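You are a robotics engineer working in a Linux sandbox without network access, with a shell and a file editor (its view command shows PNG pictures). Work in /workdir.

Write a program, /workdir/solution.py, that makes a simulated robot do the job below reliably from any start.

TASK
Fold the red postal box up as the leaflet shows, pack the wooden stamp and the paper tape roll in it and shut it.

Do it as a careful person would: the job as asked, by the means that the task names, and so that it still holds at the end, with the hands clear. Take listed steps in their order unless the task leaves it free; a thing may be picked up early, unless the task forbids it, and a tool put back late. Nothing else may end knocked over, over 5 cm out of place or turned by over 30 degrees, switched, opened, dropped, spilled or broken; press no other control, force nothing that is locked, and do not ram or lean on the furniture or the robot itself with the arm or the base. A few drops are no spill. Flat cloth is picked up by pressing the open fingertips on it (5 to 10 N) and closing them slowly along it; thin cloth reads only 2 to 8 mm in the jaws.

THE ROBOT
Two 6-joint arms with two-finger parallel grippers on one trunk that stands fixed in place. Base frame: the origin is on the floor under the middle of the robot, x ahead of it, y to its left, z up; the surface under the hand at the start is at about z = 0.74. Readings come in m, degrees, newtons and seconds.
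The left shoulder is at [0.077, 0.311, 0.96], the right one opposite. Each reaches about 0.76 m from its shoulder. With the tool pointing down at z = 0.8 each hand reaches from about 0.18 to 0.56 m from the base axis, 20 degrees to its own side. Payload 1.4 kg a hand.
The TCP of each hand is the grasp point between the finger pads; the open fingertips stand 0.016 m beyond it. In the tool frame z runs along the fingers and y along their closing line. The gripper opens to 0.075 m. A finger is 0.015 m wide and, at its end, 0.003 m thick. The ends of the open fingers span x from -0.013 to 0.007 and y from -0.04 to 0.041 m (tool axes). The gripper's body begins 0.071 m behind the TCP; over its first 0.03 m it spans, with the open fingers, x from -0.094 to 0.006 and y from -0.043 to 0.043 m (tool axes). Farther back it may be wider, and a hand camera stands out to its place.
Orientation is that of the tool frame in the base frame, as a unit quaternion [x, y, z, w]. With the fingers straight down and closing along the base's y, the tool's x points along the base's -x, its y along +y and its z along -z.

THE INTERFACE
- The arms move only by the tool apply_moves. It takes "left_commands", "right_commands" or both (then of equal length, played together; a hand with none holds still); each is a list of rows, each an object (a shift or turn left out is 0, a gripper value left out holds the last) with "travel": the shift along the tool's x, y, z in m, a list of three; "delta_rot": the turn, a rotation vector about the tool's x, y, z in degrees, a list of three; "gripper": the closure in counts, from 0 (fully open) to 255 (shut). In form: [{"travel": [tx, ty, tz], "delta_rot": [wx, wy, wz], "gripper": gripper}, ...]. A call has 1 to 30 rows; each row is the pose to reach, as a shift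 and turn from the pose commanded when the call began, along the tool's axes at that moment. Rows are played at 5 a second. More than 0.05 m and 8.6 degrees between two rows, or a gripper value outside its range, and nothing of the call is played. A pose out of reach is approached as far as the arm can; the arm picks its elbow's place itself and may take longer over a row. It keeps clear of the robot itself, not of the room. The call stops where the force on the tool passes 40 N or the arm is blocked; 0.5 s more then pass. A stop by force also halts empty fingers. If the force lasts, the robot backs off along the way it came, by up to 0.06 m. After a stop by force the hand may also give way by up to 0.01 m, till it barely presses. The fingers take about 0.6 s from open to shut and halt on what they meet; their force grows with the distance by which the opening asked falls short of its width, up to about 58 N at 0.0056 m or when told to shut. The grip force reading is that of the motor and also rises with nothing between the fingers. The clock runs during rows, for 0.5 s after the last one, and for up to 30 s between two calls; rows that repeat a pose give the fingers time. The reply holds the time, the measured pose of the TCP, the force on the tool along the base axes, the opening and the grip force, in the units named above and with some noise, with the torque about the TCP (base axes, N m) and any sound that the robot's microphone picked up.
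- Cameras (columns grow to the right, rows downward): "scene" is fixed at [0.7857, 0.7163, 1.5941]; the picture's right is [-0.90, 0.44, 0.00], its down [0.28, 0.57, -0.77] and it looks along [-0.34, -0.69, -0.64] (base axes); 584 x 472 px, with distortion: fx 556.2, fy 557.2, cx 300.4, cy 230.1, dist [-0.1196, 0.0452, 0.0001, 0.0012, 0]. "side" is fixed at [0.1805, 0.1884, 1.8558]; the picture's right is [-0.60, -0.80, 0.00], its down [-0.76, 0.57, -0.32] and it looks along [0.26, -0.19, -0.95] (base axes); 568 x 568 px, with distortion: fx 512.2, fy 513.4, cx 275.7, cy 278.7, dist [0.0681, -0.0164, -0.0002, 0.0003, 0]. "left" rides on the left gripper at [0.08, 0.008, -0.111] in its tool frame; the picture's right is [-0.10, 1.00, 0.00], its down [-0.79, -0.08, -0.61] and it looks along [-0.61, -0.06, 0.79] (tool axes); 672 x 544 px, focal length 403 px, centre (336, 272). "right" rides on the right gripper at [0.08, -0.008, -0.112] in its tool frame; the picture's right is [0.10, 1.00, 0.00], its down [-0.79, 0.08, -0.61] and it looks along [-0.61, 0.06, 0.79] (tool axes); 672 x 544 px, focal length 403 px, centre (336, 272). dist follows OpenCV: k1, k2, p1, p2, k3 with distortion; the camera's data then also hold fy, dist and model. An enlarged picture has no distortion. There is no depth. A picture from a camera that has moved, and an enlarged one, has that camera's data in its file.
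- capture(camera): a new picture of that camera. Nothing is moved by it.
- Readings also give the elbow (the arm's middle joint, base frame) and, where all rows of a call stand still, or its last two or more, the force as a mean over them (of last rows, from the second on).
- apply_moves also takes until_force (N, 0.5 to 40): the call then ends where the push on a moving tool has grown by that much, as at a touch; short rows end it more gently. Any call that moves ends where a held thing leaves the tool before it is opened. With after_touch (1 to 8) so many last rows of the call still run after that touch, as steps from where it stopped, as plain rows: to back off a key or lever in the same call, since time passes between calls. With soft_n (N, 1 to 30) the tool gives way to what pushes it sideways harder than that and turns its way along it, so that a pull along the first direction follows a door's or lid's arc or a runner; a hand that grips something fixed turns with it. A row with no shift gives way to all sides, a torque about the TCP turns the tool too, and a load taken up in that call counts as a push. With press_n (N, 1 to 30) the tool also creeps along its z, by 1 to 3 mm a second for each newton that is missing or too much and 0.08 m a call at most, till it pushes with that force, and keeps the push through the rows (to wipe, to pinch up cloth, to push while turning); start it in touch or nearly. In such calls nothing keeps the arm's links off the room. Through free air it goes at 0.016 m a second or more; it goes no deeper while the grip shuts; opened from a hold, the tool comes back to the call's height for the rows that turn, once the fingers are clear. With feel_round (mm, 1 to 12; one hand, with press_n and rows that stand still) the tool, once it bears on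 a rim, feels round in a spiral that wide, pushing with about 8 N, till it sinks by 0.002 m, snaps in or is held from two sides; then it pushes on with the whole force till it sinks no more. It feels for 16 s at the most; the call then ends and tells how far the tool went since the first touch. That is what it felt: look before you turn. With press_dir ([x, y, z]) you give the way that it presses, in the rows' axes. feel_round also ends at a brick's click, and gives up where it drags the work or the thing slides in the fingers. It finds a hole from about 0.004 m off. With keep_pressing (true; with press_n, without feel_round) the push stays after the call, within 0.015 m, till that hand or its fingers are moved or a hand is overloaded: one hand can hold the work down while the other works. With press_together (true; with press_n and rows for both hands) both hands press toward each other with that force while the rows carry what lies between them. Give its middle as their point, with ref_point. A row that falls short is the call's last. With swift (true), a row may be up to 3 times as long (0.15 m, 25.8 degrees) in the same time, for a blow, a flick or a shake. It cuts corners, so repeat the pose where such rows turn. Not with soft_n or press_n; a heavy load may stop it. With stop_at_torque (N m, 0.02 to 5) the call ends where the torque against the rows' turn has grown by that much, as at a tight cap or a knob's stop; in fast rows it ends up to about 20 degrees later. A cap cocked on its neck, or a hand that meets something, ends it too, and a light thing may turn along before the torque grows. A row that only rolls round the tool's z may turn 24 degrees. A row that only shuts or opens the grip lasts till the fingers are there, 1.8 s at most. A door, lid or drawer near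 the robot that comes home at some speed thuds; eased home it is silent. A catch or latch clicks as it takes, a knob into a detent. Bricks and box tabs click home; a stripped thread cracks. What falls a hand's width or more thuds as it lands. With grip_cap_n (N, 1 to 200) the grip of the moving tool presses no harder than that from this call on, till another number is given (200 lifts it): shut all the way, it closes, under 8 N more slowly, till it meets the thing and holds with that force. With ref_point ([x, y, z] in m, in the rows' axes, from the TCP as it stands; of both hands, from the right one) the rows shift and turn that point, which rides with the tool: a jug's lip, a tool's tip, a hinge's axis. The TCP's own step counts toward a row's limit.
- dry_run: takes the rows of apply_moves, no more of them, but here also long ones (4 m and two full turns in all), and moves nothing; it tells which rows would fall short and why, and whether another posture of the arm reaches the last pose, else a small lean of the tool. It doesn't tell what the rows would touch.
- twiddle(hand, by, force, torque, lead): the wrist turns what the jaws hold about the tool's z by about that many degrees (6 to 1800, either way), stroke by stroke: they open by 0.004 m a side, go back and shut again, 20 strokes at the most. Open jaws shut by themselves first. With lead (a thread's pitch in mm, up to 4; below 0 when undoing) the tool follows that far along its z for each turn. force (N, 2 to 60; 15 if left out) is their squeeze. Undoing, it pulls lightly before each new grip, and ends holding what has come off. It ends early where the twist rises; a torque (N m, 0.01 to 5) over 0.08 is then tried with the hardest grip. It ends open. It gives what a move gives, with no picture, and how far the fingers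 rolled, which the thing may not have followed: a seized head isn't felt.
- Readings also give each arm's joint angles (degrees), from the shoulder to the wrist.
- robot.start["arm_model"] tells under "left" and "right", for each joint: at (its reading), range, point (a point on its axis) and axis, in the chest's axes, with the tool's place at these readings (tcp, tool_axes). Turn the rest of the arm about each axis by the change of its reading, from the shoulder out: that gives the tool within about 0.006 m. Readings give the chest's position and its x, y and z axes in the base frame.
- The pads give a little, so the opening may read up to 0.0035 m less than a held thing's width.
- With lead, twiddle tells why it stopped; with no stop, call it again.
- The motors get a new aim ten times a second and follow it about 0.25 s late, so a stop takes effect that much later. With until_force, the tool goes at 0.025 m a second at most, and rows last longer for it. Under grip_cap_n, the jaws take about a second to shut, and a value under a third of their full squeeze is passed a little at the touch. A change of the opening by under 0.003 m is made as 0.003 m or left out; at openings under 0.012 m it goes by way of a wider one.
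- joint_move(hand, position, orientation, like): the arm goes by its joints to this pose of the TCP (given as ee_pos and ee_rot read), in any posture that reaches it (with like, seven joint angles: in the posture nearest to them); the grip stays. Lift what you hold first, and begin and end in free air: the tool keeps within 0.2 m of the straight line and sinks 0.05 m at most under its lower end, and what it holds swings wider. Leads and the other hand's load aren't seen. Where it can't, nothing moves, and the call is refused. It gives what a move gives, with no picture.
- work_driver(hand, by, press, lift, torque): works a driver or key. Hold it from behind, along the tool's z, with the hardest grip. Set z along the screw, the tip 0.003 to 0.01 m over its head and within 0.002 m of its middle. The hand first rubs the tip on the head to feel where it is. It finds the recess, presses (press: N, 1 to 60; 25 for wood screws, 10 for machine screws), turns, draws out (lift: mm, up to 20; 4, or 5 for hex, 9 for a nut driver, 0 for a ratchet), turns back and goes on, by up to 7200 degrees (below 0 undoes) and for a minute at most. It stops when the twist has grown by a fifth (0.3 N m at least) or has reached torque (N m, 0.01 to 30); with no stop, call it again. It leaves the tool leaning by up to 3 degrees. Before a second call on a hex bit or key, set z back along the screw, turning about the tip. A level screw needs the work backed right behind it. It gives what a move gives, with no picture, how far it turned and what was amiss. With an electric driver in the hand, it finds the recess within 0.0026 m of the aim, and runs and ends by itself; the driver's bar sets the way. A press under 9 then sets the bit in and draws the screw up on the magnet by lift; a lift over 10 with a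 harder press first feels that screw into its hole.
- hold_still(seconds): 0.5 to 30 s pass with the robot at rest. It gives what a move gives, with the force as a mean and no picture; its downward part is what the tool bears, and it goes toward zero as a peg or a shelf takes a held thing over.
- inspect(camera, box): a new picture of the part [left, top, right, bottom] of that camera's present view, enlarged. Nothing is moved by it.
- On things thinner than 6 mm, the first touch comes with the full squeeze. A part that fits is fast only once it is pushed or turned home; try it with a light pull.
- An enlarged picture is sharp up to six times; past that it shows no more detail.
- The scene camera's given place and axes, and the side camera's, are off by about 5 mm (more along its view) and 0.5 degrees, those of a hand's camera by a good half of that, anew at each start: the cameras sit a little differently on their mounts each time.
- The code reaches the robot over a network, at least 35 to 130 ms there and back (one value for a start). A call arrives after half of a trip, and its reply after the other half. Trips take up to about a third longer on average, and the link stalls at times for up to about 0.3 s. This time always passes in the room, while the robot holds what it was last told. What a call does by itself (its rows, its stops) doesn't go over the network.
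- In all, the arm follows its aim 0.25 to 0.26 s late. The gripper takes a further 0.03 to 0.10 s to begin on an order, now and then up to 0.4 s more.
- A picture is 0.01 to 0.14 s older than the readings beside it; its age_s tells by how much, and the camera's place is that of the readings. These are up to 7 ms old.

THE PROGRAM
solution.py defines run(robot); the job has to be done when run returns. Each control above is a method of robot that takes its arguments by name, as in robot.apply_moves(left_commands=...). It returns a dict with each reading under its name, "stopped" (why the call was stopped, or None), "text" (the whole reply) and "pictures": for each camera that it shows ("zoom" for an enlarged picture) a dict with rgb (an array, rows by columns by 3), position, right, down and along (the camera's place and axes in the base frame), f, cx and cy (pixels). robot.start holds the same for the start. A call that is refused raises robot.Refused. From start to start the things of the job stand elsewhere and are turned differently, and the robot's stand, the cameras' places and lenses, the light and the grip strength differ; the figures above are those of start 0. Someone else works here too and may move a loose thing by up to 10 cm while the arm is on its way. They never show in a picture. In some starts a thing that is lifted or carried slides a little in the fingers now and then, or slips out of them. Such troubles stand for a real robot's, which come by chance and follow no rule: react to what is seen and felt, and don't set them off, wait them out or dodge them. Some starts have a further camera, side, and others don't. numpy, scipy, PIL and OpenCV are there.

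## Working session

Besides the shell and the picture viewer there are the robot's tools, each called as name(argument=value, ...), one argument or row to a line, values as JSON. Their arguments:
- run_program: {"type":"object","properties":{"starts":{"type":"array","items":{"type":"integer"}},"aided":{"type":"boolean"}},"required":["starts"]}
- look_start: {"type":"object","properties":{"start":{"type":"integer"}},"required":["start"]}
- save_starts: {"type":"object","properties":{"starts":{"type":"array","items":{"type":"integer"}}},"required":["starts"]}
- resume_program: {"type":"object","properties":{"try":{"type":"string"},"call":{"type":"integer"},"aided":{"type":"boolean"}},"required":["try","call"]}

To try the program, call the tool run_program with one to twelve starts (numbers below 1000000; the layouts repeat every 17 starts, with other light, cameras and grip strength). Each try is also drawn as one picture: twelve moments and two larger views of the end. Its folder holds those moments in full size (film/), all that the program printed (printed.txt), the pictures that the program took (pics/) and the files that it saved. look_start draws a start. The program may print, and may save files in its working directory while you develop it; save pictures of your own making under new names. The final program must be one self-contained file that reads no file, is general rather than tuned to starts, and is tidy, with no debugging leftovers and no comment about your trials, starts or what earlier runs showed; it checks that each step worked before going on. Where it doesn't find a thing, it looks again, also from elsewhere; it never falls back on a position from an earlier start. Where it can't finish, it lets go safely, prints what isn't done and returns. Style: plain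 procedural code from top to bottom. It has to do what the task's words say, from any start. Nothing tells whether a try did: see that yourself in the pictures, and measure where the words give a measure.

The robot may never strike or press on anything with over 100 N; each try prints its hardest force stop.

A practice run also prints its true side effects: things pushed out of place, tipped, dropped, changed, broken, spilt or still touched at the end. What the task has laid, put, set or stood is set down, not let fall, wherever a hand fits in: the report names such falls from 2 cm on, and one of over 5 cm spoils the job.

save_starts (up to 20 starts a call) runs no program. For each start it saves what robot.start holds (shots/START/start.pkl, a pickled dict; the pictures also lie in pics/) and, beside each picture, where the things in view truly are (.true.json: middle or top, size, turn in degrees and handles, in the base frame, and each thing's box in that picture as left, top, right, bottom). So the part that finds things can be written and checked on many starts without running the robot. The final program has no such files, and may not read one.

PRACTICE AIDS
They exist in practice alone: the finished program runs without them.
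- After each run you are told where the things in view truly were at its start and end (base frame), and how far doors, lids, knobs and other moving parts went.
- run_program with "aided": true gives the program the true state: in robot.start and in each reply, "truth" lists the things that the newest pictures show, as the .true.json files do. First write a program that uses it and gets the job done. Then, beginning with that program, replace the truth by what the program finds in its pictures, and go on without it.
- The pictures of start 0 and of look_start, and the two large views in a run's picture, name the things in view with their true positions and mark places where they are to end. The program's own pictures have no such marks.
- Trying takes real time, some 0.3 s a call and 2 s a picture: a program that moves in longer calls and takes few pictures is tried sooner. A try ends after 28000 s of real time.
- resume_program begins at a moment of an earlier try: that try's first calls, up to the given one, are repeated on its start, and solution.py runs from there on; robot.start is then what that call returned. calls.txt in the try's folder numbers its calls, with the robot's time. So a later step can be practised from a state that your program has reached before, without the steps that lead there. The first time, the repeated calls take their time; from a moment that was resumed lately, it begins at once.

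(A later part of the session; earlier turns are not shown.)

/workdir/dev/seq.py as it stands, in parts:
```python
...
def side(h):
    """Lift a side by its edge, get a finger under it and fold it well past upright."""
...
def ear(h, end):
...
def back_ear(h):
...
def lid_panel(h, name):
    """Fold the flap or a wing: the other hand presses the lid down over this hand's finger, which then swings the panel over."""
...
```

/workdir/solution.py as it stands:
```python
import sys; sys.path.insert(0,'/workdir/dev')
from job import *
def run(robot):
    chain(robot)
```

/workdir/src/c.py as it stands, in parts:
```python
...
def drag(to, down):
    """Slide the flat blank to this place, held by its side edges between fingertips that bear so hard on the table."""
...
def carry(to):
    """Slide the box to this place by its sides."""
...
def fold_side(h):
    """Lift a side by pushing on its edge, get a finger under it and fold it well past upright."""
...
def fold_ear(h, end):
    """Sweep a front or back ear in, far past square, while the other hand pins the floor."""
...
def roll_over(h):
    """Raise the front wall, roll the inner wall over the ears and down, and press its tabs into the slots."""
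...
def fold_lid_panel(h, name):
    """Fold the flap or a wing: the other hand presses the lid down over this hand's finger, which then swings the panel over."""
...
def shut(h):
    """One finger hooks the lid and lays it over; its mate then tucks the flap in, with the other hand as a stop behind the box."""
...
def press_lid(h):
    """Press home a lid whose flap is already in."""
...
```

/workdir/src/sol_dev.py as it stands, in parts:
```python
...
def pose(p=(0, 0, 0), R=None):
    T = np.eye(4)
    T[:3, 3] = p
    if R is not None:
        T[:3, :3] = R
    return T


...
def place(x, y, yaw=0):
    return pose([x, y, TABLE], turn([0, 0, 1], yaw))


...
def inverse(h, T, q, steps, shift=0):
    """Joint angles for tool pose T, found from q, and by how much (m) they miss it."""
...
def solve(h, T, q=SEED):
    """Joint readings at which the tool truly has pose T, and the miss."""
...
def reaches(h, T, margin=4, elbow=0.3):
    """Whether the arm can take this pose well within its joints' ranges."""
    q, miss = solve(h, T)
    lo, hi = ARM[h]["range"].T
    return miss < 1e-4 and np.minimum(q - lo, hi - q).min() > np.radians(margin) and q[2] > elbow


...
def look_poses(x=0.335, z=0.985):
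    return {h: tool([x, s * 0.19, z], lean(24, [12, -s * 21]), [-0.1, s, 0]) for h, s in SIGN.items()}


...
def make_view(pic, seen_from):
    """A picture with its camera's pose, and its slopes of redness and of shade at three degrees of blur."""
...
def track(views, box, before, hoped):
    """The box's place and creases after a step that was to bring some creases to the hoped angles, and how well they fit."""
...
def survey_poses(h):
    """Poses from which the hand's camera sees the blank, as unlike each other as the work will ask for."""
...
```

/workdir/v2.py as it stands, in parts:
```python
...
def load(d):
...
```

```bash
    run_no, first = RESUME
    k = re.search(r'start(\d+)', os.getcwd()).group(1)
    for d in sorted(glob.glob(f'/workdir/runs/*_start{k}'))[::-1]:
        if int(d.split('/')[-1][:3]) not in run_no or os.path.samefile(d, '.'): continue
        ns = [l.split()[0] for l in open(d + '/calls.txt') if abs(float(l.split()[1]) - robot.start['clock']) < 0.06 and os.path.exists(f'{d}/st/{l.split()[0]}.pkl')]
        if ns: break
    st = pickle.load(open(f'{d}/st/{ns[-1]}.pkl', 'rb'))
    S.update(st['S'], robot=robot); ARM.update(st['ARM'])
    if 'left_ee_pos' in robot.start: S['readings'] = robot.start
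    if first not in [f.__name__ for f, _ in todo]: return [(globals()[first], first)]
    return todo[[f.__name__ for f, _ in todo].index(first):]

def true_box():
    t = truth()["red postal box"]
    return S.get("gauge", np.eye(4)) @ pose([*t["centre"][:2], TABLE], turn([0, 0, 1], t["yaw"] + 90))

TRUE_NAME = {n: {"front": "front wall", "top": "wall top", "inner": "inner wall", "back": "back wall", "flap": "lid flap"}.get(n, n.replace("wing", "lid wing")) for n in NAMES[1:]}

def true_angles():
    th = S.get("now", {})
    return {n: th[t] for n, t in TRUE_NAME.items() if t in th}

def where(h):
    if S.get("offline"): return ""
    T = inv(S["box"]) @ hand(h)
    return f"{h[0]} tip {(tip_of(T) * 1000).round(1)} lag {-lag(h).round(1)} F {(np.array(S['readings'][h + '_contact_force']) @ S['box'][:3, :3]).round(1)} op {opening(h):.1f}"

def on_card(h):
    if S.get("offline") or "red postal box" not in truth(): return ""
    pts = apply(inv(true_box() @ panel_poses(true_angles())["inner"]) @ hand(h), [[0, k * opening(h) / 2000, 0.016] for k in (1, -1)])
    p = pts[np.argmin(np.abs(pts[:, 2]))] * 1000
    return f"r={-p[0] - 123.8:.0f} n={p[2]:.1f}"

def regauge():
    if "red postal box" in truth():
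        S["gauge"] = np.eye(4); S["gauge"] = S["box"] @ inv(true_box())

def log_look(views, box, angles, fit, hoped):
    t = f"LOOK fit {fit:.2f} box {box[0, 3]:.3f},{box[1, 3]:.3f},{yaw_of(box):.1f} " + " ".join(f"{n}={angles[n]:.0f}" for n in hoped) + f" t={S['readings']['clock']:.0f}"
    d = dict(est=(box, angles), prior=(S["box"], S["angles"]), hoped=hoped, pics={h: v["pic"] for h, v in zip(HANDS, views)}, cams={h: inv(v["to_cam"]) for h, v in zip(HANDS, views)})
    if "red postal box" in truth():
        D = inv(true_box()) @ box; A = true_angles()
        t += f" ERR {D[0, 3] * 1000:.1f},{D[1, 3] * 1000:.1f},{yaw_of(D):.1f} " + " ".join(f"{n}:{A[n]:.0f}({angles[n] - A[n]:+.0f})" for n in A if abs(angles[n] - A[n]) > 3.5)
        d.update(box=true_box(), angles=A)
    log(t)
    pickle.dump(d, open(f"see_{S['n']:03d}.pkl", "wb"))
E
cd /workdir; cat > build.py <<'E'
# build.py [dev [extra python]]  -> solution.py ; always writes src/sol_dev.py and src/sol_final.py too
import sys,re
src=''.join(open(f'/workdir/src/{n}.py').read() for n in 'abcd').splitlines(True)
final=''.join(re.sub(r'\s+#F$','',l.rstrip('\n'))+'\n' for l in src if not l.rstrip().endswith('#D'))
dev=''.join(l for l in src if not l.rstrip().endswith('#F'))+open('/workdir/src/dbg.py').read()
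open('/workdir/src/sol_final.py','w').write(final); open('/workdir/src/sol_dev.py','w').write(dev)
if len(sys.argv)>1 and sys.argv[1]=='none': sys.exit()
open('/workdir/solution.py','w').write(dev+'\n'+'\n'.join(sys.argv[2:])+'\n' if len(sys.argv)>1 else final)
E
python3 build.py none; sed -i "s#sys.path.insert(0,'dev')#sys.path.insert(0,'src')#" lint.py; python3 lint.py sol_final; python3 lint.py sol_dev; wc src/sol_final.py; awk 'length>132' src/sol_final.py | wc -l; cat dev/off.py | head -80
```

```text
unused ['__doc__', 'run']
unused ['__doc__', 'run']
 1720 11194 79247 src/sol_final.py
0
"""Offline kinematic check of the sequence: reach, joint limits, clearances, drawings."""
import json, glob, pickle, sys
import rig, ctl
from ctl import *
from scipy.spatial import cKDTree, ConvexHull

def prism(prof, y0, y1):
    return np.array([(x, y, z) for (x, z), a, b in zip(prof, y0, y1) for y in (a, b)], float)

def cyl(a, b, r):
    a, b = np.array(a, float), np.array(b, float)
    d = unit(b - a); e = unit(np.cross(d, [0.3, 0.5, 0.81])); f = np.cross(d, e)
    return np.array([p + r * (np.cos(t) * e + np.sin(t) * f) for p in (a, b) for t in np.arange(10) * np.pi / 5])

def cuboid(lo, hi):
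    return np.array([(x, y, z) for x in (lo[0], hi[0]) for y in (lo[1], hi[1]) for z in (lo[2], hi[2])], float)

def surface(V, d):
    H = ConvexHull(V); out = []
    for s in H.simplices:
        a, b, c = V[s]; n = int(max(np.linalg.norm(b - a), np.linalg.norm(c - a), np.linalg.norm(c - b)) / d) + 1
        out += [a + (b - a) * i / n + (c - a) * j / n for i in range(n + 1) for j in range(n + 1 - i)]
    out = np.array(out); _, k = np.unique((out / d * 1.5).round(), axis=0, return_index=True)
    return np.vstack([out[k], V])

FINGER = [prism([(6.5, 16), (-6, 16), (-30, -10), (6.5, -10)], [0] * 4, [2.2, 2.2, 6.5, 6.5]),
          prism([(6.5, -10), (-30, -10), (-46, -28), (6.5, -28)], [0] * 4, [6.5, 6.5, 15, 15]),
          prism([(6.5, -28), (-46, -28), (-94, -53), (-94, -62), (6.5, -62)], [0] * 5, [15, 15, 27, 27, 27])]
BODY = [cuboid((-94, -43, -86), (6, 43, -62)), cyl((-44, 0, -86), (-44, 0, -166), 29), cuboid((-15, -6, -124), (90, 6, -112)), cuboid((76, -20, -135), (108, 20, -104))]
FS, BS = np.vstack([surface(V, 4) for V in FINGER]), np.vstack([surface(V, 7) for V in BODY])

def hand_parts(T, grip):
    o = 37.5 * (1 - grip / 255)
    return [apply(T, (V * [1, s, 1] + [0, s * o, 0]) / 1000) for V in FINGER for s in (1, -1)] + [apply(T, V / 1000) for V in BODY]

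def hand_points(T, grip):
    o = 37.5 * (1 - grip / 255)
    return apply(T, np.vstack([FS + [0, o, 0], FS * [1, -1, 1] - [0, o, 0]]) / 1000), apply(T, BS / 1000)

def links(h, q):
    F, p, a = forward(h, q)
    s = np.sign((p[4] - p[3]) @ a[4])
    return [(p[1], p[2], 0.04), (p[2], p[3], 0.037), (p[3], p[4] + s * a[4] * 0.01, 0.036), (p[4] - s * a[4] * 0.06, p[4] + s * a[4] * 0.04, 0.034)]

def link_spheres(h, q):
    return np.array([[*(a + (b - a) * t), r] for a, b, r in links(h, q) for t in np.linspace(0, 1, int(np.linalg.norm(b - a) / 0.015) + 2)])

def gap(qs, grips):
    P = {h: np.vstack(hand_points(forward(h, qs[h])[0], grips[h]))[::2] for h in HANDS}
    L = {h: link_spheres(h, qs[h]) for h in HANDS}
    t = {h: cKDTree(P[h]) for h in HANDS}
    d = t['left'].query(P['right'][::2])[0].min()
    for h, o in (HANDS, HANDS[::-1]): d = min(d, (t[h].query(L[o][:, :3])[0] - L[o][:, 3]).min())
    a, b = L['left'], L['right']
    return min(d, (np.linalg.norm(a[:, None, :3] - b[None, :, :3], axis=2) - a[:, None, 3] - b[None, :, 3]).min())

def bench_gap(P, r=0):
    lo, hi = np.array([-0.16, -0.42, 0.79]), np.array([0.16, 0.42, 0.85])
    d = np.maximum(lo - P, P - hi)
    return (np.where(d.max(1) > 0, np.linalg.norm(np.maximum(d, 0), axis=1), d.max(1)) - r).min()

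def panel_gaps(P, angles):
    out = {}
    for n, T in panel_poses(angles).items():
        L = apply(inv(S['box'] @ T), P); poly = PANELS[n][3]
        lo, hi = np.r_[poly.min(0), 0], np.r_[poly.max(0), 2 * HALF]
        L = L[(np.maximum(lo - L, L - hi).max(1) < 0.02)]
        if not len(L): continue
        a, b = poly, np.roll(poly, -1, 0)
        t = np.clip(((L[:, None, :2] - a) * (b - a)).sum(2) / ((b - a) ** 2).sum(1), 0, 1)
        e = np.linalg.norm(L[:, None, :2] - a - t[..., None] * (b - a), axis=2).min(1)
        ins = inside(poly, L[:, :2])
        dz = np.abs(L[:, 2] - HALF) - HALF
        d = np.where(ins, dz, np.hypot(e, np.maximum(dz, 0)))
        up, dn = ins & (L[:, 2] > HALF) & (L[:, 2] < 0.006), ins & (L[:, 2] < HALF) & (L[:, 2] > -0.003)
        out[n] = d.min()
    return out

REC = []
```

```bash
cd /workdir; cat > eq.py <<'E'
import sys,pickle,copy,os,time; sys.path.insert(0,'/workdir/dev'); sys.path.insert(0,'/workdir/src')
import numpy as np
import job as O, rig, sol_final as N
from scipy.spatial.transform import Rotation
os.makedirs('/tmp/eq/st',exist_ok=True)
rig.snap=lambda:None
class Fake:
    class Refused(Exception): pass
    def __init__(s,r,cmd,op=None): s.r=copy.deepcopy(r); s.cmd=copy.deepcopy(cmd); s.rec=[]; s.op=op
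    def apply_moves(s,**kw):
        for h in O.HANDS:
            rows=kw.get(h+'_commands')
            if not rows: continue
            q=np.radians(s.r[h+'_joint angles'])[O.JOINTS]
            for r in rows:
                T=s.cmd[h]@O.pose(r['travel'],O.rot(np.radians(r['delta_rot']))); q=O.inverse(h,T,q)[0]
                s.rec.append((h,T,r.get('gripper',-1)))
                if 'gripper' in r: s.r[h+'_opening']=max(s.op,0.075*(1-r['gripper']/255))
            s.cmd[h]=T; s.r[h+'_ee_pos']=T[:3,3]; s.r[h+'_ee_rot']=Rotation.from_matrix(T[:3,:3]).as_quat(); s.r[h+'_joint angles']=np.insert(np.degrees(q),2,0)
        s.r['stopped']=None
        return dict(s.r)
    def hold_still(s,seconds): s.rec.append(('t',np.eye(4)*seconds,0)); return dict(s.r)
def test(n,old,new,op=0.0028,ang={}):
    st=pickle.load(open(f'/workdir/runs/056_start32/st/{n}.pkl','rb'))
    os.chdir('/tmp/eq')
    O.S.clear(); O.S.update(copy.deepcopy(st['S'])); O.ARM.update(st['ARM']); N.ARM.update(st['ARM']); s=copy.deepcopy(st['S'])
    s['r'].pop('truth',0); O.S['r'].pop('truth',0); s['angles'].update(ang); O.S['angles'].update(ang)
    a=O.S['robot']=Fake(s['r'],s['cmd'],op); b=Fake(s['r'],s['cmd'],op)
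    N.STATE.clear(); N.STATE.update(s,robot=b,readings=s['r'],command=s['cmd'])
    res=[]
    for f in (old,new):
        try: f(); res.append('ok')
        except Exception as e:
            if 'Failed' not in type(e).__name__: raise
            res.append(str(e))
    d=[np.abs(x[1]-y[1]).max()+abs(x[2]-y[2])+(x[0]!=y[0]) for x,y in zip(a.rec,b.rec)]
    print(n,res,len(a.rec),len(b.rec),f'{max(d):.5f}', [i for i,x in enumerate(d) if x>1e-4][:5])
test(87,lambda:O.side('right'),lambda:N.fold_side('right'))
test(104,lambda:O.side('left'),lambda:N.fold_side('left'))
test(104,lambda:O.side('left'),lambda:N.fold_side('left'),ang={'left side':50})
test(121,lambda:O.carry(O.place(.384,0)),lambda:N.carry(O.place(.384,0)))
test(132,lambda:O.ear('right','front'),lambda:N.fold_ear('right','front'))
test(145,lambda:O.ear('left','front'),lambda:N.fold_ear('left','front'))
test(158,O.tip_front,N.tip_front)
test(171,lambda:O.roll_over('right'),lambda:N.roll_over('right'),0.009)
test(171,lambda:O.roll_over('right'),lambda:N.roll_over('right'),0.009,dict(front=51,top=55,inner=44))
test(215,lambda:O.back_ear('right'),lambda:N.fold_ear('right','back'))
test(228,lambda:O.back_ear('left'),lambda:N.fold_ear('left','back'))
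test(241,O.tip_back,N.tip_back)
test(253,lambda:O.lid_panel('right','flap'),lambda:N.fold_lid_panel('right','flap'))
test(273,lambda:O.lid_panel('right','right wing'),lambda:N.fold_lid_panel('right','right wing'))
test(296,lambda:O.lid_panel('left','left wing'),lambda:N.fold_lid_panel('left','left wing'))
test(362,O.shut,lambda:N.shut('left'))
test(386,O.press_lid,lambda:N.press_lid('left'))
test(40,lambda:O.drag(O.place(.384,0)),lambda:N.drag(O.place(.384,0),2))
test(386,O.let_go,N.let_go)
# vision
import glob
for f in sorted(glob.glob('/workdir/runs/056_start32/see_*.pkl'))[1::4]:
    d=pickle.load(open(f,'rb')); out=[]
    for M in (O,N):
        t=time.time(); v=[M.make_view(d['pics'][h],d['cams'][h]) for h in O.HANDS]; out.append(M.track(v,*d['prior'],d['hoped']))
    print(f[-11:],np.abs(out[0][0]-out[1][0]).max(),max(abs(out[0][1][k]-out[1][1][k]) for k in out[0][1]),out[0][2],out[1][2],round(time.time()-t,1))
for h in O.HANDS:
    print([np.abs(N.solve(h,T)[0]-q).max() for T,q in zip(N.survey_poses(h),O.survey_poses(h))],[N.reaches(h,p[h]) for p in (N.look_poses(),N.look_poses(.355,1.01),N.look_poses(.305,1.01))])
E
python3 eq.py
```

```text
87 ['ok', 'ok'] 151 151 0.00000 []
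104 ['ok', 'ok'] 149 149 0.00000 []
104 ['ok', 'ok'] 102 102 0.00000 []
121 ['ok', 'ok'] 70 70 0.00000 []
132 ['ok', 'ok'] 117 117 0.00000 []
145 ['ok', 'ok'] 117 117 0.00000 []
158 ['ok', 'ok'] 160 160 0.00000 []
171 ['ok', 'ok'] 159 159 0.00000 []
171 ['ok', 'ok'] 144 144 0.00000 []
215 ['ok', 'ok'] 104 104 0.00000 []
228 ['ok', 'ok'] 103 103 0.00000 []
241 ['ok', 'ok'] 162 162 0.00000 []
253 ['ok', 'ok'] 122 122 0.00000 []
273 ['ok', 'ok'] 116 116 0.00000 []
296 ['ok', 'ok'] 118 118 0.00000 []
362 ['ok', 'ok'] 199 199 0.00000 []
386 ['ok', 'ok'] 47 47 0.00000 []
40 ['ok', "the fingers rode over the card's edge"] 108 64 1.75798 [0, 1, 2, 3, 4]
386 ['ok', 'ok'] 8 8 0.00000 []
see_104.pkl 0.0 0.0 0.919427773994135 0.919427773994135 1.5
see_158.pkl 0.0 0.0 0.8921508940609304 0.8921508940609304 0.5
see_228.pkl 0.0 0 0.8834870299925984 0.8834870299925984 0.5
see_296.pkl 0.0 0 0.9266924354320171 0.9266924354320171 1.1
see_386.pkl 0.0 0 0.8087031066732625 0.8087031066732625 3.7
[np.float64(1.9984014443252818e-15), np.float64(1.1102230246251565e-15), np.float64(8.881784197001252e-16), np.float64(1.6653345369377348e-16), np.float64(3.4139358007223564e-15), np.float64(2.220446049250313e-16), np.float64(8.881784197001252e-16)] [np.True_, np.True_, np.True_]
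[np.float64(1.5543122344752192e-15), np.float64(4.996003610813204e-16), np.float64(6.106226635438361e-16), np.float64(2.220446049250313e-15), np.float64(2.7478019859472624e-15), np.float64(8.881784197001252e-16), np.float64(1.1102230246251565e-15)] [np.True_, np.True_, np.True_]
```

```bash
cd /workdir; grep -h -A1 -E "DO (carry|tip_)" runs/056_start*/log.txt | grep -o -E "op [0-9.]+" | sort | uniq -c; grep -h -A2 "DO carry" runs/056_start32/log.txt | cut -c1-250 | head -4
```

```text
     12 op 0.002
      2 op 0.0021
      9 op 0.0022
      3 op 0.0023
[121] DO carry
[125] box=0.379,0.004,2,t0 Lside=87 Lbackear=-13 Lfrontear=-13 l tip [ 9.  81.6 21.6] lag [-1.  -0.8 -0.2] F [ 0.7 -1.4  0. ] op 0.002 r tip [  9.1 -80.3  21.2] lag [-0.9  2.  -0.6] F [0.2 0.1 1.3] op 0.002
[126] box=0.385,0.007,1,t0 l tip [ 7.5 82.6 21.1] lag [-2.5  0.3 -0.7] F [-2.9  1.1  0.1] op 0.002 r tip [  9.2 -81.7  21.4] lag [-0.8  0.6 -0.4] F [-2.2 -1.2  0.4] op 0.002
--
```

```bash
cd /workdir; python3 build.py dev
```

```text
(no output)
```

run_program(
  starts=[35,36,37,38,39,40,41,42,44,45,46,50],
  aided=true,
)

```text
start 35: the program ran to its end; ended at 723 s after 370 calls; force stops 0; side effects: none; picture: runs/057_start35/film.png
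truly, at the start (base frame, m): red postal box middle [0.317, -0.007, 0.741], turned -92.0 degrees; wooden stamp middle [0.302, 0.176, 0.749], turned 2.0 degrees; red postal box inside top [0.319, -0.008, 0.743], turned -92.0 degrees; paper tape roll middle [0.316, -0.282, 0.749], turned 126.0 degrees; red postal box right side middle [0.314, -0.113, 0.741], turned to -0.0 degrees (shut 90.0, open 0.0); red postal box right back ear middle [0.407, -0.116, 0.741], turned to 0.0 degrees (shut 90.0, open 0.0); red postal box left front ear middle [0.226, 0.101, 0.741], turned to -0.0 degrees (shut 90.0, open 0.0); red postal box left side middle [0.32, 0.098, 0.741], turned to -0.0 degrees (shut 90.0, open 0.0); red postal box front wall middle [0.224, -0.005, 0.741], turned to -0.0 degrees (shut 90.0, open 0.0); red postal box wall top middle [0.197, -0.004, 0.741], turned to -0.0 degrees (shut 90.0, open 0.0); red postal box right front ear middle [0.22, -0.11, 0.741], turned to -0.0 degrees (shut 90.0, open 0.0); red postal box inner wall middle [0.17, -0.003, 0.741], turned to 0.0 degrees (shut 90.0, open 0.0); red postal box right lid wing middle [0.499, -0.108, 0.741], turned to 0.0 degrees (shut 90.0, open 0.0); red postal box left back ear middle [0.413, 0.095, 0.741], turned to 0.0 degrees (shut 90.0, open 0.0); red postal box back wall middle [0.411, -0.01, 0.741], turned to -0.0 degrees (shut 90.0, open 0.0); red postal box lid middle [0.499, -0.013, 0.741], turned to 0.0 degrees (shut 90.0, open 0.0)
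truly, at the end (base frame, m): red postal box middle [0.33, 0.001, 0.741], turned -89.0 degrees; wooden stamp middle [0.336, 0.034, 0.752], turned -44.0 degrees; red postal box inside top [0.331, 0.001, 0.743], turned -89.0 degrees; paper tape roll middle [0.338, -0.032, 0.752], turned 171.0 degrees; red postal box right side middle [0.332, -0.081, 0.766], turned to 89.5 degrees (shut 90.0, open 0.0); red postal box left side middle [0.327, 0.083, 0.766], turned to 89.5 degrees (shut 90.0, open 0.0); red postal box right lid wing middle [0.335, -0.077, 0.768], turned to 87.8 degrees (shut 90.0, open 0.0); red postal box left lid wing middle [0.331, 0.079, 0.768], turned to 87.8 degrees (shut 90.0, open 0.0); red postal box right front ear middle [0.265, -0.053, 0.766], turned to 89.6 degrees (shut 90.0, open 0.0); red postal box left front ear middle [0.262, 0.052, 0.766], turned to 89.6 degrees (shut 90.0, open 0.0); red postal box left back ear middle [0.394, 0.057, 0.766], turned to 89.6 degrees (shut 90.0, open 0.0); red postal box right back ear middle [0.397, -0.052, 0.766], turned to 89.6 degrees (shut 90.0, open 0.0); red postal box wall top middle [0.264, -0.001, 0.79], turned to 88.6 degrees (shut 90.0, open 0.0); red postal box lid middle [0.335, 0.001, 0.786], turned to 93.1 degrees (shut 90.0, open 0.0); red postal box inner wall middle [0.267, -0.001, 0.766], turned to 90.6 degrees (shut 90.0, open 0.0); red postal box front wall middle [0.26, -0.001, 0.766], turned to 89.4 degrees (shut 90.0, open 0.0)
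truly, parts that move: red postal box right side turns from 90 (shut) to 0 (open) degrees: -0 at the start, -0.1 to 144.6 on the way, 89.5 at the end; red postal box right back ear turns from 90 (shut) to 0 (open) degrees: 0 at the start, -23.7 to 156.2 on the way, 89.6 at the end; red postal box left front ear turns from 90 (shut) to 0 (open) degrees: -0 at the start, -24.4 to 153.1 on the way, 89.6 at the end; red postal box left side turns from 90 (shut) to 0 (open) degrees: -0 at the start, -0.1 to 144.9 on the way, 89.5 at the end; red postal box front wall turns from 90 (shut) to 0 (open) degrees: -0 at the start, -0 to 90.7 on the way, 89.4 at the end; red postal box wall top turns from 90 (shut) to 0 (open) degrees: -0 at the start, -0 to 98.3 on the way, 88.6 at the end; red postal box right front ear turns from 90 (shut) to 0 (open) degrees: -0 at the start, -23.7 to 152.3 on the way, 89.6 at the end; red postal box inner wall turns from 90 (shut) to 0 (open) degrees: 0 at the start, 0 to 110.1 on the way, 90.6 at the end
The box is folded, packed and shut.

start 36: the program ran to its end; ended at 696 s after 349 calls; force stops 0; side effects: none; picture: runs/057_start36/film.png
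truly, at the start (base frame, m): red postal box middle [0.414, 0.011, 0.741], turned -77.0 degrees; wooden stamp middle [0.42, 0.211, 0.749], turned -16.0 degrees; red postal box inside top [0.416, 0.012, 0.743], turned -77.0 degrees; paper tape roll middle [0.343, -0.265, 0.749], turned 68.0 degrees; red postal box right front ear middle [0.346, -0.113, 0.741], turned to -0.0 degrees (shut 90.0, open 0.0); red postal box left side middle [0.39, 0.114, 0.741], turned to -0.0 degrees (shut 90.0, open 0.0); red postal box wall top middle [0.297, -0.016, 0.741], turned to -0.0 degrees (shut 90.0, open 0.0); red postal box inner wall middle [0.271, -0.022, 0.741], turned to 0.0 degrees (shut 90.0, open 0.0); red postal box front wall middle [0.324, -0.01, 0.741], turned to -0.0 degrees (shut 90.0, open 0.0); red postal box left front ear middle [0.298, 0.092, 0.741], turned to -0.0 degrees (shut 90.0, open 0.0); red postal box right side middle [0.439, -0.092, 0.741], turned to -0.0 degrees (shut 90.0, open 0.0); red postal box left back ear middle [0.481, 0.135, 0.741], turned to 0.0 degrees (shut 90.0, open 0.0); red postal box back wall middle [0.505, 0.033, 0.741], turned to -0.0 degrees (shut 90.0, open 0.0); red postal box right back ear middle [0.529, -0.07, 0.741], turned to 0.0 degrees (shut 90.0, open 0.0); red postal box left lid wing middle [0.572, 0.146, 0.741], turned to 0.0 degrees (shut 90.0, open 0.0); red postal box lid middle [0.591, 0.053, 0.741], turned to 0.0 degrees (shut 90.0, open 0.0)
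truly, at the end (base frame, m): red postal box middle [0.33, -0.002, 0.741], turned -91.0 degrees; wooden stamp middle [0.339, 0.029, 0.752], turned -46.0 degrees; red postal box inside top [0.332, -0.002, 0.743], turned -91.0 degrees; paper tape roll middle [0.339, -0.036, 0.752], turned 93.0 degrees; red postal box left side middle [0.332, 0.079, 0.766], turned to 89.7 degrees (shut 90.0, open 0.0); red postal box right side middle [0.329, -0.084, 0.766], turned to 89.7 degrees (shut 90.0, open 0.0); red postal box left lid wing middle [0.336, 0.075, 0.768], turned to 88.3 degrees (shut 90.0, open 0.0); red postal box right lid wing middle [0.333, -0.08, 0.768], turned to 87.8 degrees (shut 90.0, open 0.0); red postal box left front ear middle [0.265, 0.051, 0.766], turned to 89.6 degrees (shut 90.0, open 0.0); red postal box right front ear middle [0.263, -0.054, 0.766], turned to 89.6 degrees (shut 90.0, open 0.0); red postal box left back ear middle [0.397, 0.051, 0.766], turned to 89.4 degrees (shut 90.0, open 0.0); red postal box right back ear middle [0.395, -0.058, 0.766], turned to 89.4 degrees (shut 90.0, open 0.0); red postal box wall top middle [0.264, -0.001, 0.79], turned to 89.6 degrees (shut 90.0, open 0.0); red postal box lid middle [0.337, -0.003, 0.786], turned to 95.0 degrees (shut 90.0, open 0.0); red postal box inner wall middle [0.268, -0.001, 0.766], turned to 89.5 degrees (shut 90.0, open 0.0); red postal box front wall middle [0.261, -0.001, 0.766], turned to 89.4 degrees (shut 90.0, open 0.0)
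truly, parts that move: red postal box right front ear turns from 90 (shut) to 0 (open) degrees: -0 at the start, -28.8 to 152.2 on the way, 89.6 at the end; red postal box left side turns from 90 (shut) to 0 (open) degrees: -0 at the start, -0.1 to 141.8 on the way, 89.7 at the end; red postal box wall top turns from 90 (shut) to 0 (open) degrees: -0 at the start, -0 to 98.4 on the way, 89.6 at the end; red postal box inner wall turns from 90 (shut) to 0 (open) degrees: 0 at the start, 0 to 107.4 on the way, 89.5 at the end; red postal box front wall turns from 90 (shut) to 0 (open) degrees: -0 at the start, -0 to 90.6 on the way, 89.4 at the end; red postal box left front ear turns from 90 (shut) to 0 (open) degrees: -0 at the start, -15.2 to 151.9 on the way, 89.6 at the end; red postal box right side turns from 90 (shut) to 0 (open) degrees: -0 at the start, -0.1 to 146.9 on the way, 89.7 at the end; red postal box left back ear turns from 90 (shut) to 0 (open) degrees: 0 at the start, -15.2 to 154.1 on the way, 89.4 at the end
The box is folded, packed and shut.

start 37: the program ran to its end; ended at 711 s after 362 calls; force stops 0; side effects: none; picture: runs/057_start37/film.png
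truly, at the start (base frame, m): red postal box middle [0.332, 0.022, 0.741], turned -101.0 degrees; wooden stamp middle [0.303, 0.279, 0.749], turned 3.0 degrees; red postal box inside top [0.334, 0.021, 0.743], turned -101.0 degrees; paper tape roll middle [0.363, -0.186, 0.749], turned 117.0 degrees; red postal box right side middle [0.312, -0.082, 0.741], turned to -0.0 degrees (shut 90.0, open 0.0); red postal box right back ear middle [0.403, -0.1, 0.741], turned to 0.0 degrees (shut 90.0, open 0.0); red postal box right front ear middle [0.218, -0.063, 0.741], turned to -0.0 degrees (shut 90.0, open 0.0); red postal box left side middle [0.353, 0.125, 0.741], turned to -0.0 degrees (shut 90.0, open 0.0); red postal box left front ear middle [0.26, 0.144, 0.741], turned to -0.0 degrees (shut 90.0, open 0.0); red postal box back wall middle [0.424, 0.003, 0.741], turned to -0.0 degrees (shut 90.0, open 0.0); red postal box front wall middle [0.241, 0.04, 0.741], turned to -0.0 degrees (shut 90.0, open 0.0); red postal box right lid wing middle [0.494, -0.107, 0.741], turned to 0.0 degrees (shut 90.0, open 0.0); red postal box wall top middle [0.214, 0.045, 0.741], turned to -0.0 degrees (shut 90.0, open 0.0); red postal box left back ear middle [0.444, 0.107, 0.741], turned to 0.0 degrees (shut 90.0, open 0.0); red postal box inner wall middle [0.187, 0.05, 0.741], turned to 0.0 degrees (shut 90.0, open 0.0); red postal box lid middle [0.51, -0.014, 0.741], turned to 0.0 degrees (shut 90.0, open 0.0)
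truly, at the end (base frame, m): red postal box middle [0.328, 0.008, 0.741], turned -91.0 degrees; wooden stamp middle [0.338, 0.038, 0.752], turned -44.0 degrees; red postal box inside top [0.33, 0.008, 0.743], turned -91.0 degrees; paper tape roll middle [0.335, -0.027, 0.752], turned 146.0 degrees; red postal box left side middle [0.329, 0.089, 0.766], turned to 89.5 degrees (shut 90.0, open 0.0); red postal box left lid wing middle [0.332, 0.085, 0.768], turned to 87.8 degrees (shut 90.0, open 0.0); red postal box right side middle [0.327, -0.074, 0.766], turned to 89.5 degrees (shut 90.0, open 0.0); red postal box right lid wing middle [0.33, -0.07, 0.768], turned to 87.8 degrees (shut 90.0, open 0.0); red postal box left front ear middle [0.263, 0.061, 0.766], turned to 89.6 degrees (shut 90.0, open 0.0); red postal box right front ear middle [0.261, -0.044, 0.766], turned to 89.6 degrees (shut 90.0, open 0.0); red postal box left back ear middle [0.395, 0.061, 0.766], turned to 89.7 degrees (shut 90.0, open 0.0); red postal box right back ear middle [0.393, -0.048, 0.766], turned to 89.7 degrees (shut 90.0, open 0.0); red postal box wall top middle [0.262, 0.009, 0.79], turned to 89.0 degrees (shut 90.0, open 0.0); red postal box lid middle [0.333, 0.008, 0.786], turned to 92.8 degrees (shut 90.0, open 0.0); red postal box inner wall middle [0.266, 0.009, 0.766], turned to 90.2 degrees (shut 90.0, open 0.0); red postal box front wall middle [0.259, 0.009, 0.766], turned to 89.4 degrees (shut 90.0, open 0.0)
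truly, parts that move: red postal box right side turns from 90 (shut) to 0 (open) degrees: -0 at the start, -0.1 to 147 on the way, 89.5 at the end; red postal box right back ear turns from 90 (shut) to 0 (open) degrees: 0 at the start, -29.1 to 153 on the way, 89.7 at the end; red postal box right front ear turns from 90 (shut) to 0 (open) degrees: -0 at the start, -29.1 to 153.9 on the way, 89.6 at the end; red postal box left side turns from 90 (shut) to 0 (open) degrees: -0 at the start, -0.1 to 142.6 on the way, 89.5 at the end; red postal box left front ear turns from 90 (shut) to 0 (open) degrees: -0 at the start, -18 to 150.5 on the way, 89.6 at the end; red postal box back wall turns from 90 (shut) to 0 (open) degrees: -0 at the start, -1.1 to 90.5 on the way, 90.2 at the end; red postal box front wall turns from 90 (shut) to 0 (open) degrees: -0 at the start, -0 to 90.7 on the way, 89.4 at the end; red postal box right lid wing turns from 90 (shut) to 0 (open) degrees: 0 at the start, 0 to 143.6 on the way, 87.8 at the end
The box is folded, packed and shut.

start 38: the program ran to its end; ended at 737 s after 366 calls; force stops 0; side effects: none; picture: runs/057_start38/film.png
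truly, at the start (base frame, m): red postal box middle [0.45, -0.014, 0.741], turned -72.0 degrees; wooden stamp middle [0.509, 0.265, 0.749], turned 17.0 degrees; red postal box inside top [0.452, -0.014, 0.743], turned -72.0 degrees; paper tape roll middle [0.497, -0.227, 0.749], turned 88.0 degrees; red postal box left side middle [0.416, 0.086, 0.741], turned to -0.0 degrees (shut 90.0, open 0.0); red postal box left front ear middle [0.326, 0.056, 0.741], turned to -0.0 degrees (shut 90.0, open 0.0); red postal box left back ear middle [0.504, 0.115, 0.741], turned to 0.0 degrees (shut 90.0, open 0.0); red postal box front wall middle [0.361, -0.044, 0.741], turned to -0.0 degrees (shut 90.0, open 0.0); red postal box wall top middle [0.336, -0.053, 0.741], turned to -0.0 degrees (shut 90.0, open 0.0); red postal box back wall middle [0.538, 0.015, 0.741], turned to -0.0 degrees (shut 90.0, open 0.0); red postal box inner wall middle [0.31, -0.061, 0.741], turned to -0.0 degrees (shut 90.0, open 0.0); red postal box left lid wing middle [0.595, 0.134, 0.741], turned to 0.0 degrees (shut 90.0, open 0.0); red postal box lid middle [0.622, 0.043, 0.741], turned to -0.0 degrees (shut 90.0, open 0.0); red postal box right side middle [0.483, -0.115, 0.741], turned to -0.0 degrees (shut 90.0, open 0.0); red postal box right front ear middle [0.393, -0.144, 0.741], turned to -0.0 degrees (shut 90.0, open 0.0); red postal box right back ear middle [0.571, -0.085, 0.741], turned to 0.0 degrees (shut 90.0, open 0.0)
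truly, at the end (base frame, m): red postal box middle [0.342, 0.003, 0.741], turned -91.0 degrees; wooden stamp middle [0.35, 0.039, 0.752], turned -44.0 degrees; red postal box inside top [0.344, 0.003, 0.743], turned -91.0 degrees; paper tape roll middle [0.35, -0.032, 0.752], turned 116.0 degrees; red postal box left side middle [0.344, 0.085, 0.766], turned to 89.6 degrees (shut 90.0, open 0.0); red postal box left lid wing middle [0.347, 0.081, 0.768], turned to 87.8 degrees (shut 90.0, open 0.0); red postal box right side middle [0.341, -0.078, 0.766], turned to 89.6 degrees (shut 90.0, open 0.0); red postal box right lid wing middle [0.344, -0.074, 0.768], turned to 87.9 degrees (shut 90.0, open 0.0); red postal box left front ear middle [0.277, 0.057, 0.766], turned to 89.6 degrees (shut 90.0, open 0.0); red postal box right front ear middle [0.275, -0.048, 0.766], turned to 89.6 degrees (shut 90.0, open 0.0); red postal box left back ear middle [0.409, 0.057, 0.766], turned to 89.5 degrees (shut 90.0, open 0.0); red postal box right back ear middle [0.407, -0.053, 0.766], turned to 89.5 degrees (shut 90.0, open 0.0); red postal box wall top middle [0.276, 0.004, 0.79], turned to 89.1 degrees (shut 90.0, open 0.0); red postal box lid middle [0.348, 0.003, 0.786], turned to 93.7 degrees (shut 90.0, open 0.0); red postal box inner wall middle [0.28, 0.004, 0.766], turned to 90.1 degrees (shut 90.0, open 0.0); red postal box front wall middle [0.273, 0.004, 0.766], turned to 89.4 degrees (shut 90.0, open 0.0)
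truly, parts that move: red postal box left side turns from 90 (shut) to 0 (open) degrees: -0 at the start, -0.2 to 143.4 on the way, 89.6 at the end; red postal box left front ear turns from 90 (shut) to 0 (open) degrees: -0 at the start, -20.3 to 152.8 on the way, 89.6 at the end; red postal box left back ear turns from 90 (shut) to 0 (open) degrees: 0 at the start, -20.3 to 154.7 on the way, 89.5 at the end; red postal box front wall turns from 90 (shut) to 0 (open) degrees: -0 at the start, -0 to 90.6 on the way, 89.4 at the end; red postal box wall top turns from 90 (shut) to 0 (open) degrees: -0 at the start, -0 to 98.4 on the way, 89.1 at the end; red postal box back wall turns from 90 (shut) to 0 (open) degrees: -0 at the start, -1.1 to 90.5 on the way, 89.2 at the end; red postal box inner wall turns from 90 (shut) to 0 (open) degrees: -0 at the start, -0 to 107.8 on the way, 90.1 at the end; red postal box left lid wing turns from 90 (shut) to 0 (open) degrees: 0 at the start, 0 to 147.4 on the way, 87.8 at the end
The box is folded, packed and shut.

start 39: the program ran to its end; ended at 720 s after 370 calls; force stops 0; side effects: none; picture: runs/057_start39/film.png
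truly, at the start (base frame, m): red postal box middle [0.375, -0.004, 0.741], turned -80.0 degrees; wooden stamp middle [0.376, 0.194, 0.749], turned -7.0 degrees; red postal box inside top [0.376, -0.004, 0.743], turned -80.0 degrees; paper tape roll middle [0.403, -0.221, 0.749], turned 83.0 degrees; red postal box right side middle [0.393, -0.108, 0.741], turned to -0.0 degrees (shut 90.0, open 0.0); red postal box right front ear middle [0.299, -0.124, 0.741], turned to -0.0 degrees (shut 90.0, open 0.0); red postal box right back ear middle [0.484, -0.093, 0.741], turned to 0.0 degrees (shut 90.0, open 0.0); red postal box front wall middle [0.283, -0.02, 0.741], turned to -0.0 degrees (shut 90.0, open 0.0); red postal box wall top middle [0.256, -0.025, 0.741], turned to -0.0 degrees (shut 90.0, open 0.0); red postal box inner wall middle [0.229, -0.029, 0.741], turned to 0.0 degrees (shut 90.0, open 0.0); red postal box back wall middle [0.467, 0.011, 0.741], turned to -0.0 degrees (shut 90.0, open 0.0); red postal box right lid wing middle [0.572, -0.067, 0.741], turned to 0.0 degrees (shut 90.0, open 0.0); red postal box left side middle [0.357, 0.1, 0.741], turned to -0.0 degrees (shut 90.0, open 0.0); red postal box left front ear middle [0.263, 0.084, 0.741], turned to -0.0 degrees (shut 90.0, open 0.0); red postal box lid middle [0.553, 0.026, 0.741], turned to 0.0 degrees (shut 90.0, open 0.0); red postal box left back ear middle [0.448, 0.115, 0.741], turned to 0.0 degrees (shut 90.0, open 0.0)
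truly, at the end (base frame, m): red postal box middle [0.344, 0.006, 0.741], turned -92.0 degrees; wooden stamp middle [0.352, 0.037, 0.752], turned -45.0 degrees; red postal box inside top [0.345, 0.005, 0.743], turned -92.0 degrees; paper tape roll middle [0.351, -0.03, 0.752], turned 112.0 degrees; red postal box left side middle [0.347, 0.087, 0.766], turned to 89.5 degrees (shut 90.0, open 0.0); red postal box left lid wing middle [0.349, 0.083, 0.768], turned to 87.8 degrees (shut 90.0, open 0.0); red postal box right side middle [0.341, -0.076, 0.766], turned to 89.5 degrees (shut 90.0, open 0.0); red postal box right lid wing middle [0.344, -0.072, 0.768], turned to 87.8 degrees (shut 90.0, open 0.0); red postal box left front ear middle [0.28, 0.06, 0.766], turned to 89.6 degrees (shut 90.0, open 0.0); red postal box left back ear middle [0.411, 0.058, 0.766], turned to 89.6 degrees (shut 90.0, open 0.0); red postal box right front ear middle [0.276, -0.045, 0.766], turned to 89.6 degrees (shut 90.0, open 0.0); red postal box right back ear middle [0.407, -0.052, 0.766], turned to 89.6 degrees (shut 90.0, open 0.0); red postal box wall top middle [0.278, 0.008, 0.79], turned to 89.2 degrees (shut 90.0, open 0.0); red postal box lid middle [0.349, 0.005, 0.786], turned to 93.0 degrees (shut 90.0, open 0.0); red postal box inner wall middle [0.281, 0.008, 0.766], turned to 90.0 degrees (shut 90.0, open 0.0); red postal box front wall middle [0.274, 0.008, 0.766], turned to 89.4 degrees (shut 90.0, open 0.0)
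truly, parts that move: red postal box right side turns from 90 (shut) to 0 (open) degrees: -0 at the start, -0.1 to 143.1 on the way, 89.5 at the end; red postal box right front ear turns from 90 (shut) to 0 (open) degrees: -0 at the start, -19.4 to 154.3 on the way, 89.6 at the end; red postal box right back ear turns from 90 (shut) to 0 (open) degrees: 0 at the start, -19.3 to 156.5 on the way, 89.6 at the end; red postal box front wall turns from 90 (shut) to 0 (open) degrees: -0 at the start, -0 to 90.7 on the way, 89.4 at the end; red postal box wall top turns from 90 (shut) to 0 (open) degrees: -0 at the start, -0 to 98.3 on the way, 89.2 at the end; red postal box inner wall turns from 90 (shut) to 0 (open) degrees: 0 at the start, 0 to 110.9 on the way, 90 at the end; red postal box back wall turns from 90 (shut) to 0 (open) degrees: -0 at the start, -1.4 to 90.5 on the way, 90 at the end; red postal box right lid wing turns from 90 (shut) to 0 (open) degrees: 0 at the start, 0 to 146.4 on the way, 87.8 at the end
The box is folded, packed and shut.

start 40: the program ran to its end; ended at 799 s after 417 calls; force stops 0; side effects: none; picture: runs/057_start40/film.png
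truly, at the start (base frame, m): red postal box middle [0.399, -0.035, 0.741], turned -74.0 degrees; wooden stamp middle [0.409, 0.202, 0.749], turned -27.0 degrees; red postal box inside top [0.4, -0.035, 0.743], turned -74.0 degrees; paper tape roll middle [0.395, -0.272, 0.749], turned 82.0 degrees; red postal box right front ear middle [0.338, -0.163, 0.741], turned to -0.0 degrees (shut 90.0, open 0.0); red postal box right side middle [0.429, -0.136, 0.741], turned to -0.0 degrees (shut 90.0, open 0.0); red postal box wall top middle [0.283, -0.069, 0.741], turned to -0.0 degrees (shut 90.0, open 0.0); red postal box front wall middle [0.309, -0.061, 0.741], turned to -0.0 degrees (shut 90.0, open 0.0); red postal box inner wall middle [0.257, -0.077, 0.741], turned to -0.0 degrees (shut 90.0, open 0.0); red postal box right back ear middle [0.518, -0.11, 0.741], turned to 0.0 degrees (shut 90.0, open 0.0); red postal box left front ear middle [0.278, 0.039, 0.741], turned to -0.0 degrees (shut 90.0, open 0.0); red postal box back wall middle [0.488, -0.009, 0.741], turned to -0.0 degrees (shut 90.0, open 0.0); red postal box left side middle [0.369, 0.066, 0.741], turned to -0.0 degrees (shut 90.0, open 0.0); red postal box right lid wing middle [0.602, -0.074, 0.741], turned to 0.0 degrees (shut 90.0, open 0.0); red postal box left back ear middle [0.458, 0.092, 0.741], turned to 0.0 degrees (shut 90.0, open 0.0); red postal box lid middle [0.573, 0.016, 0.741], turned to -0.0 degrees (shut 90.0, open 0.0)
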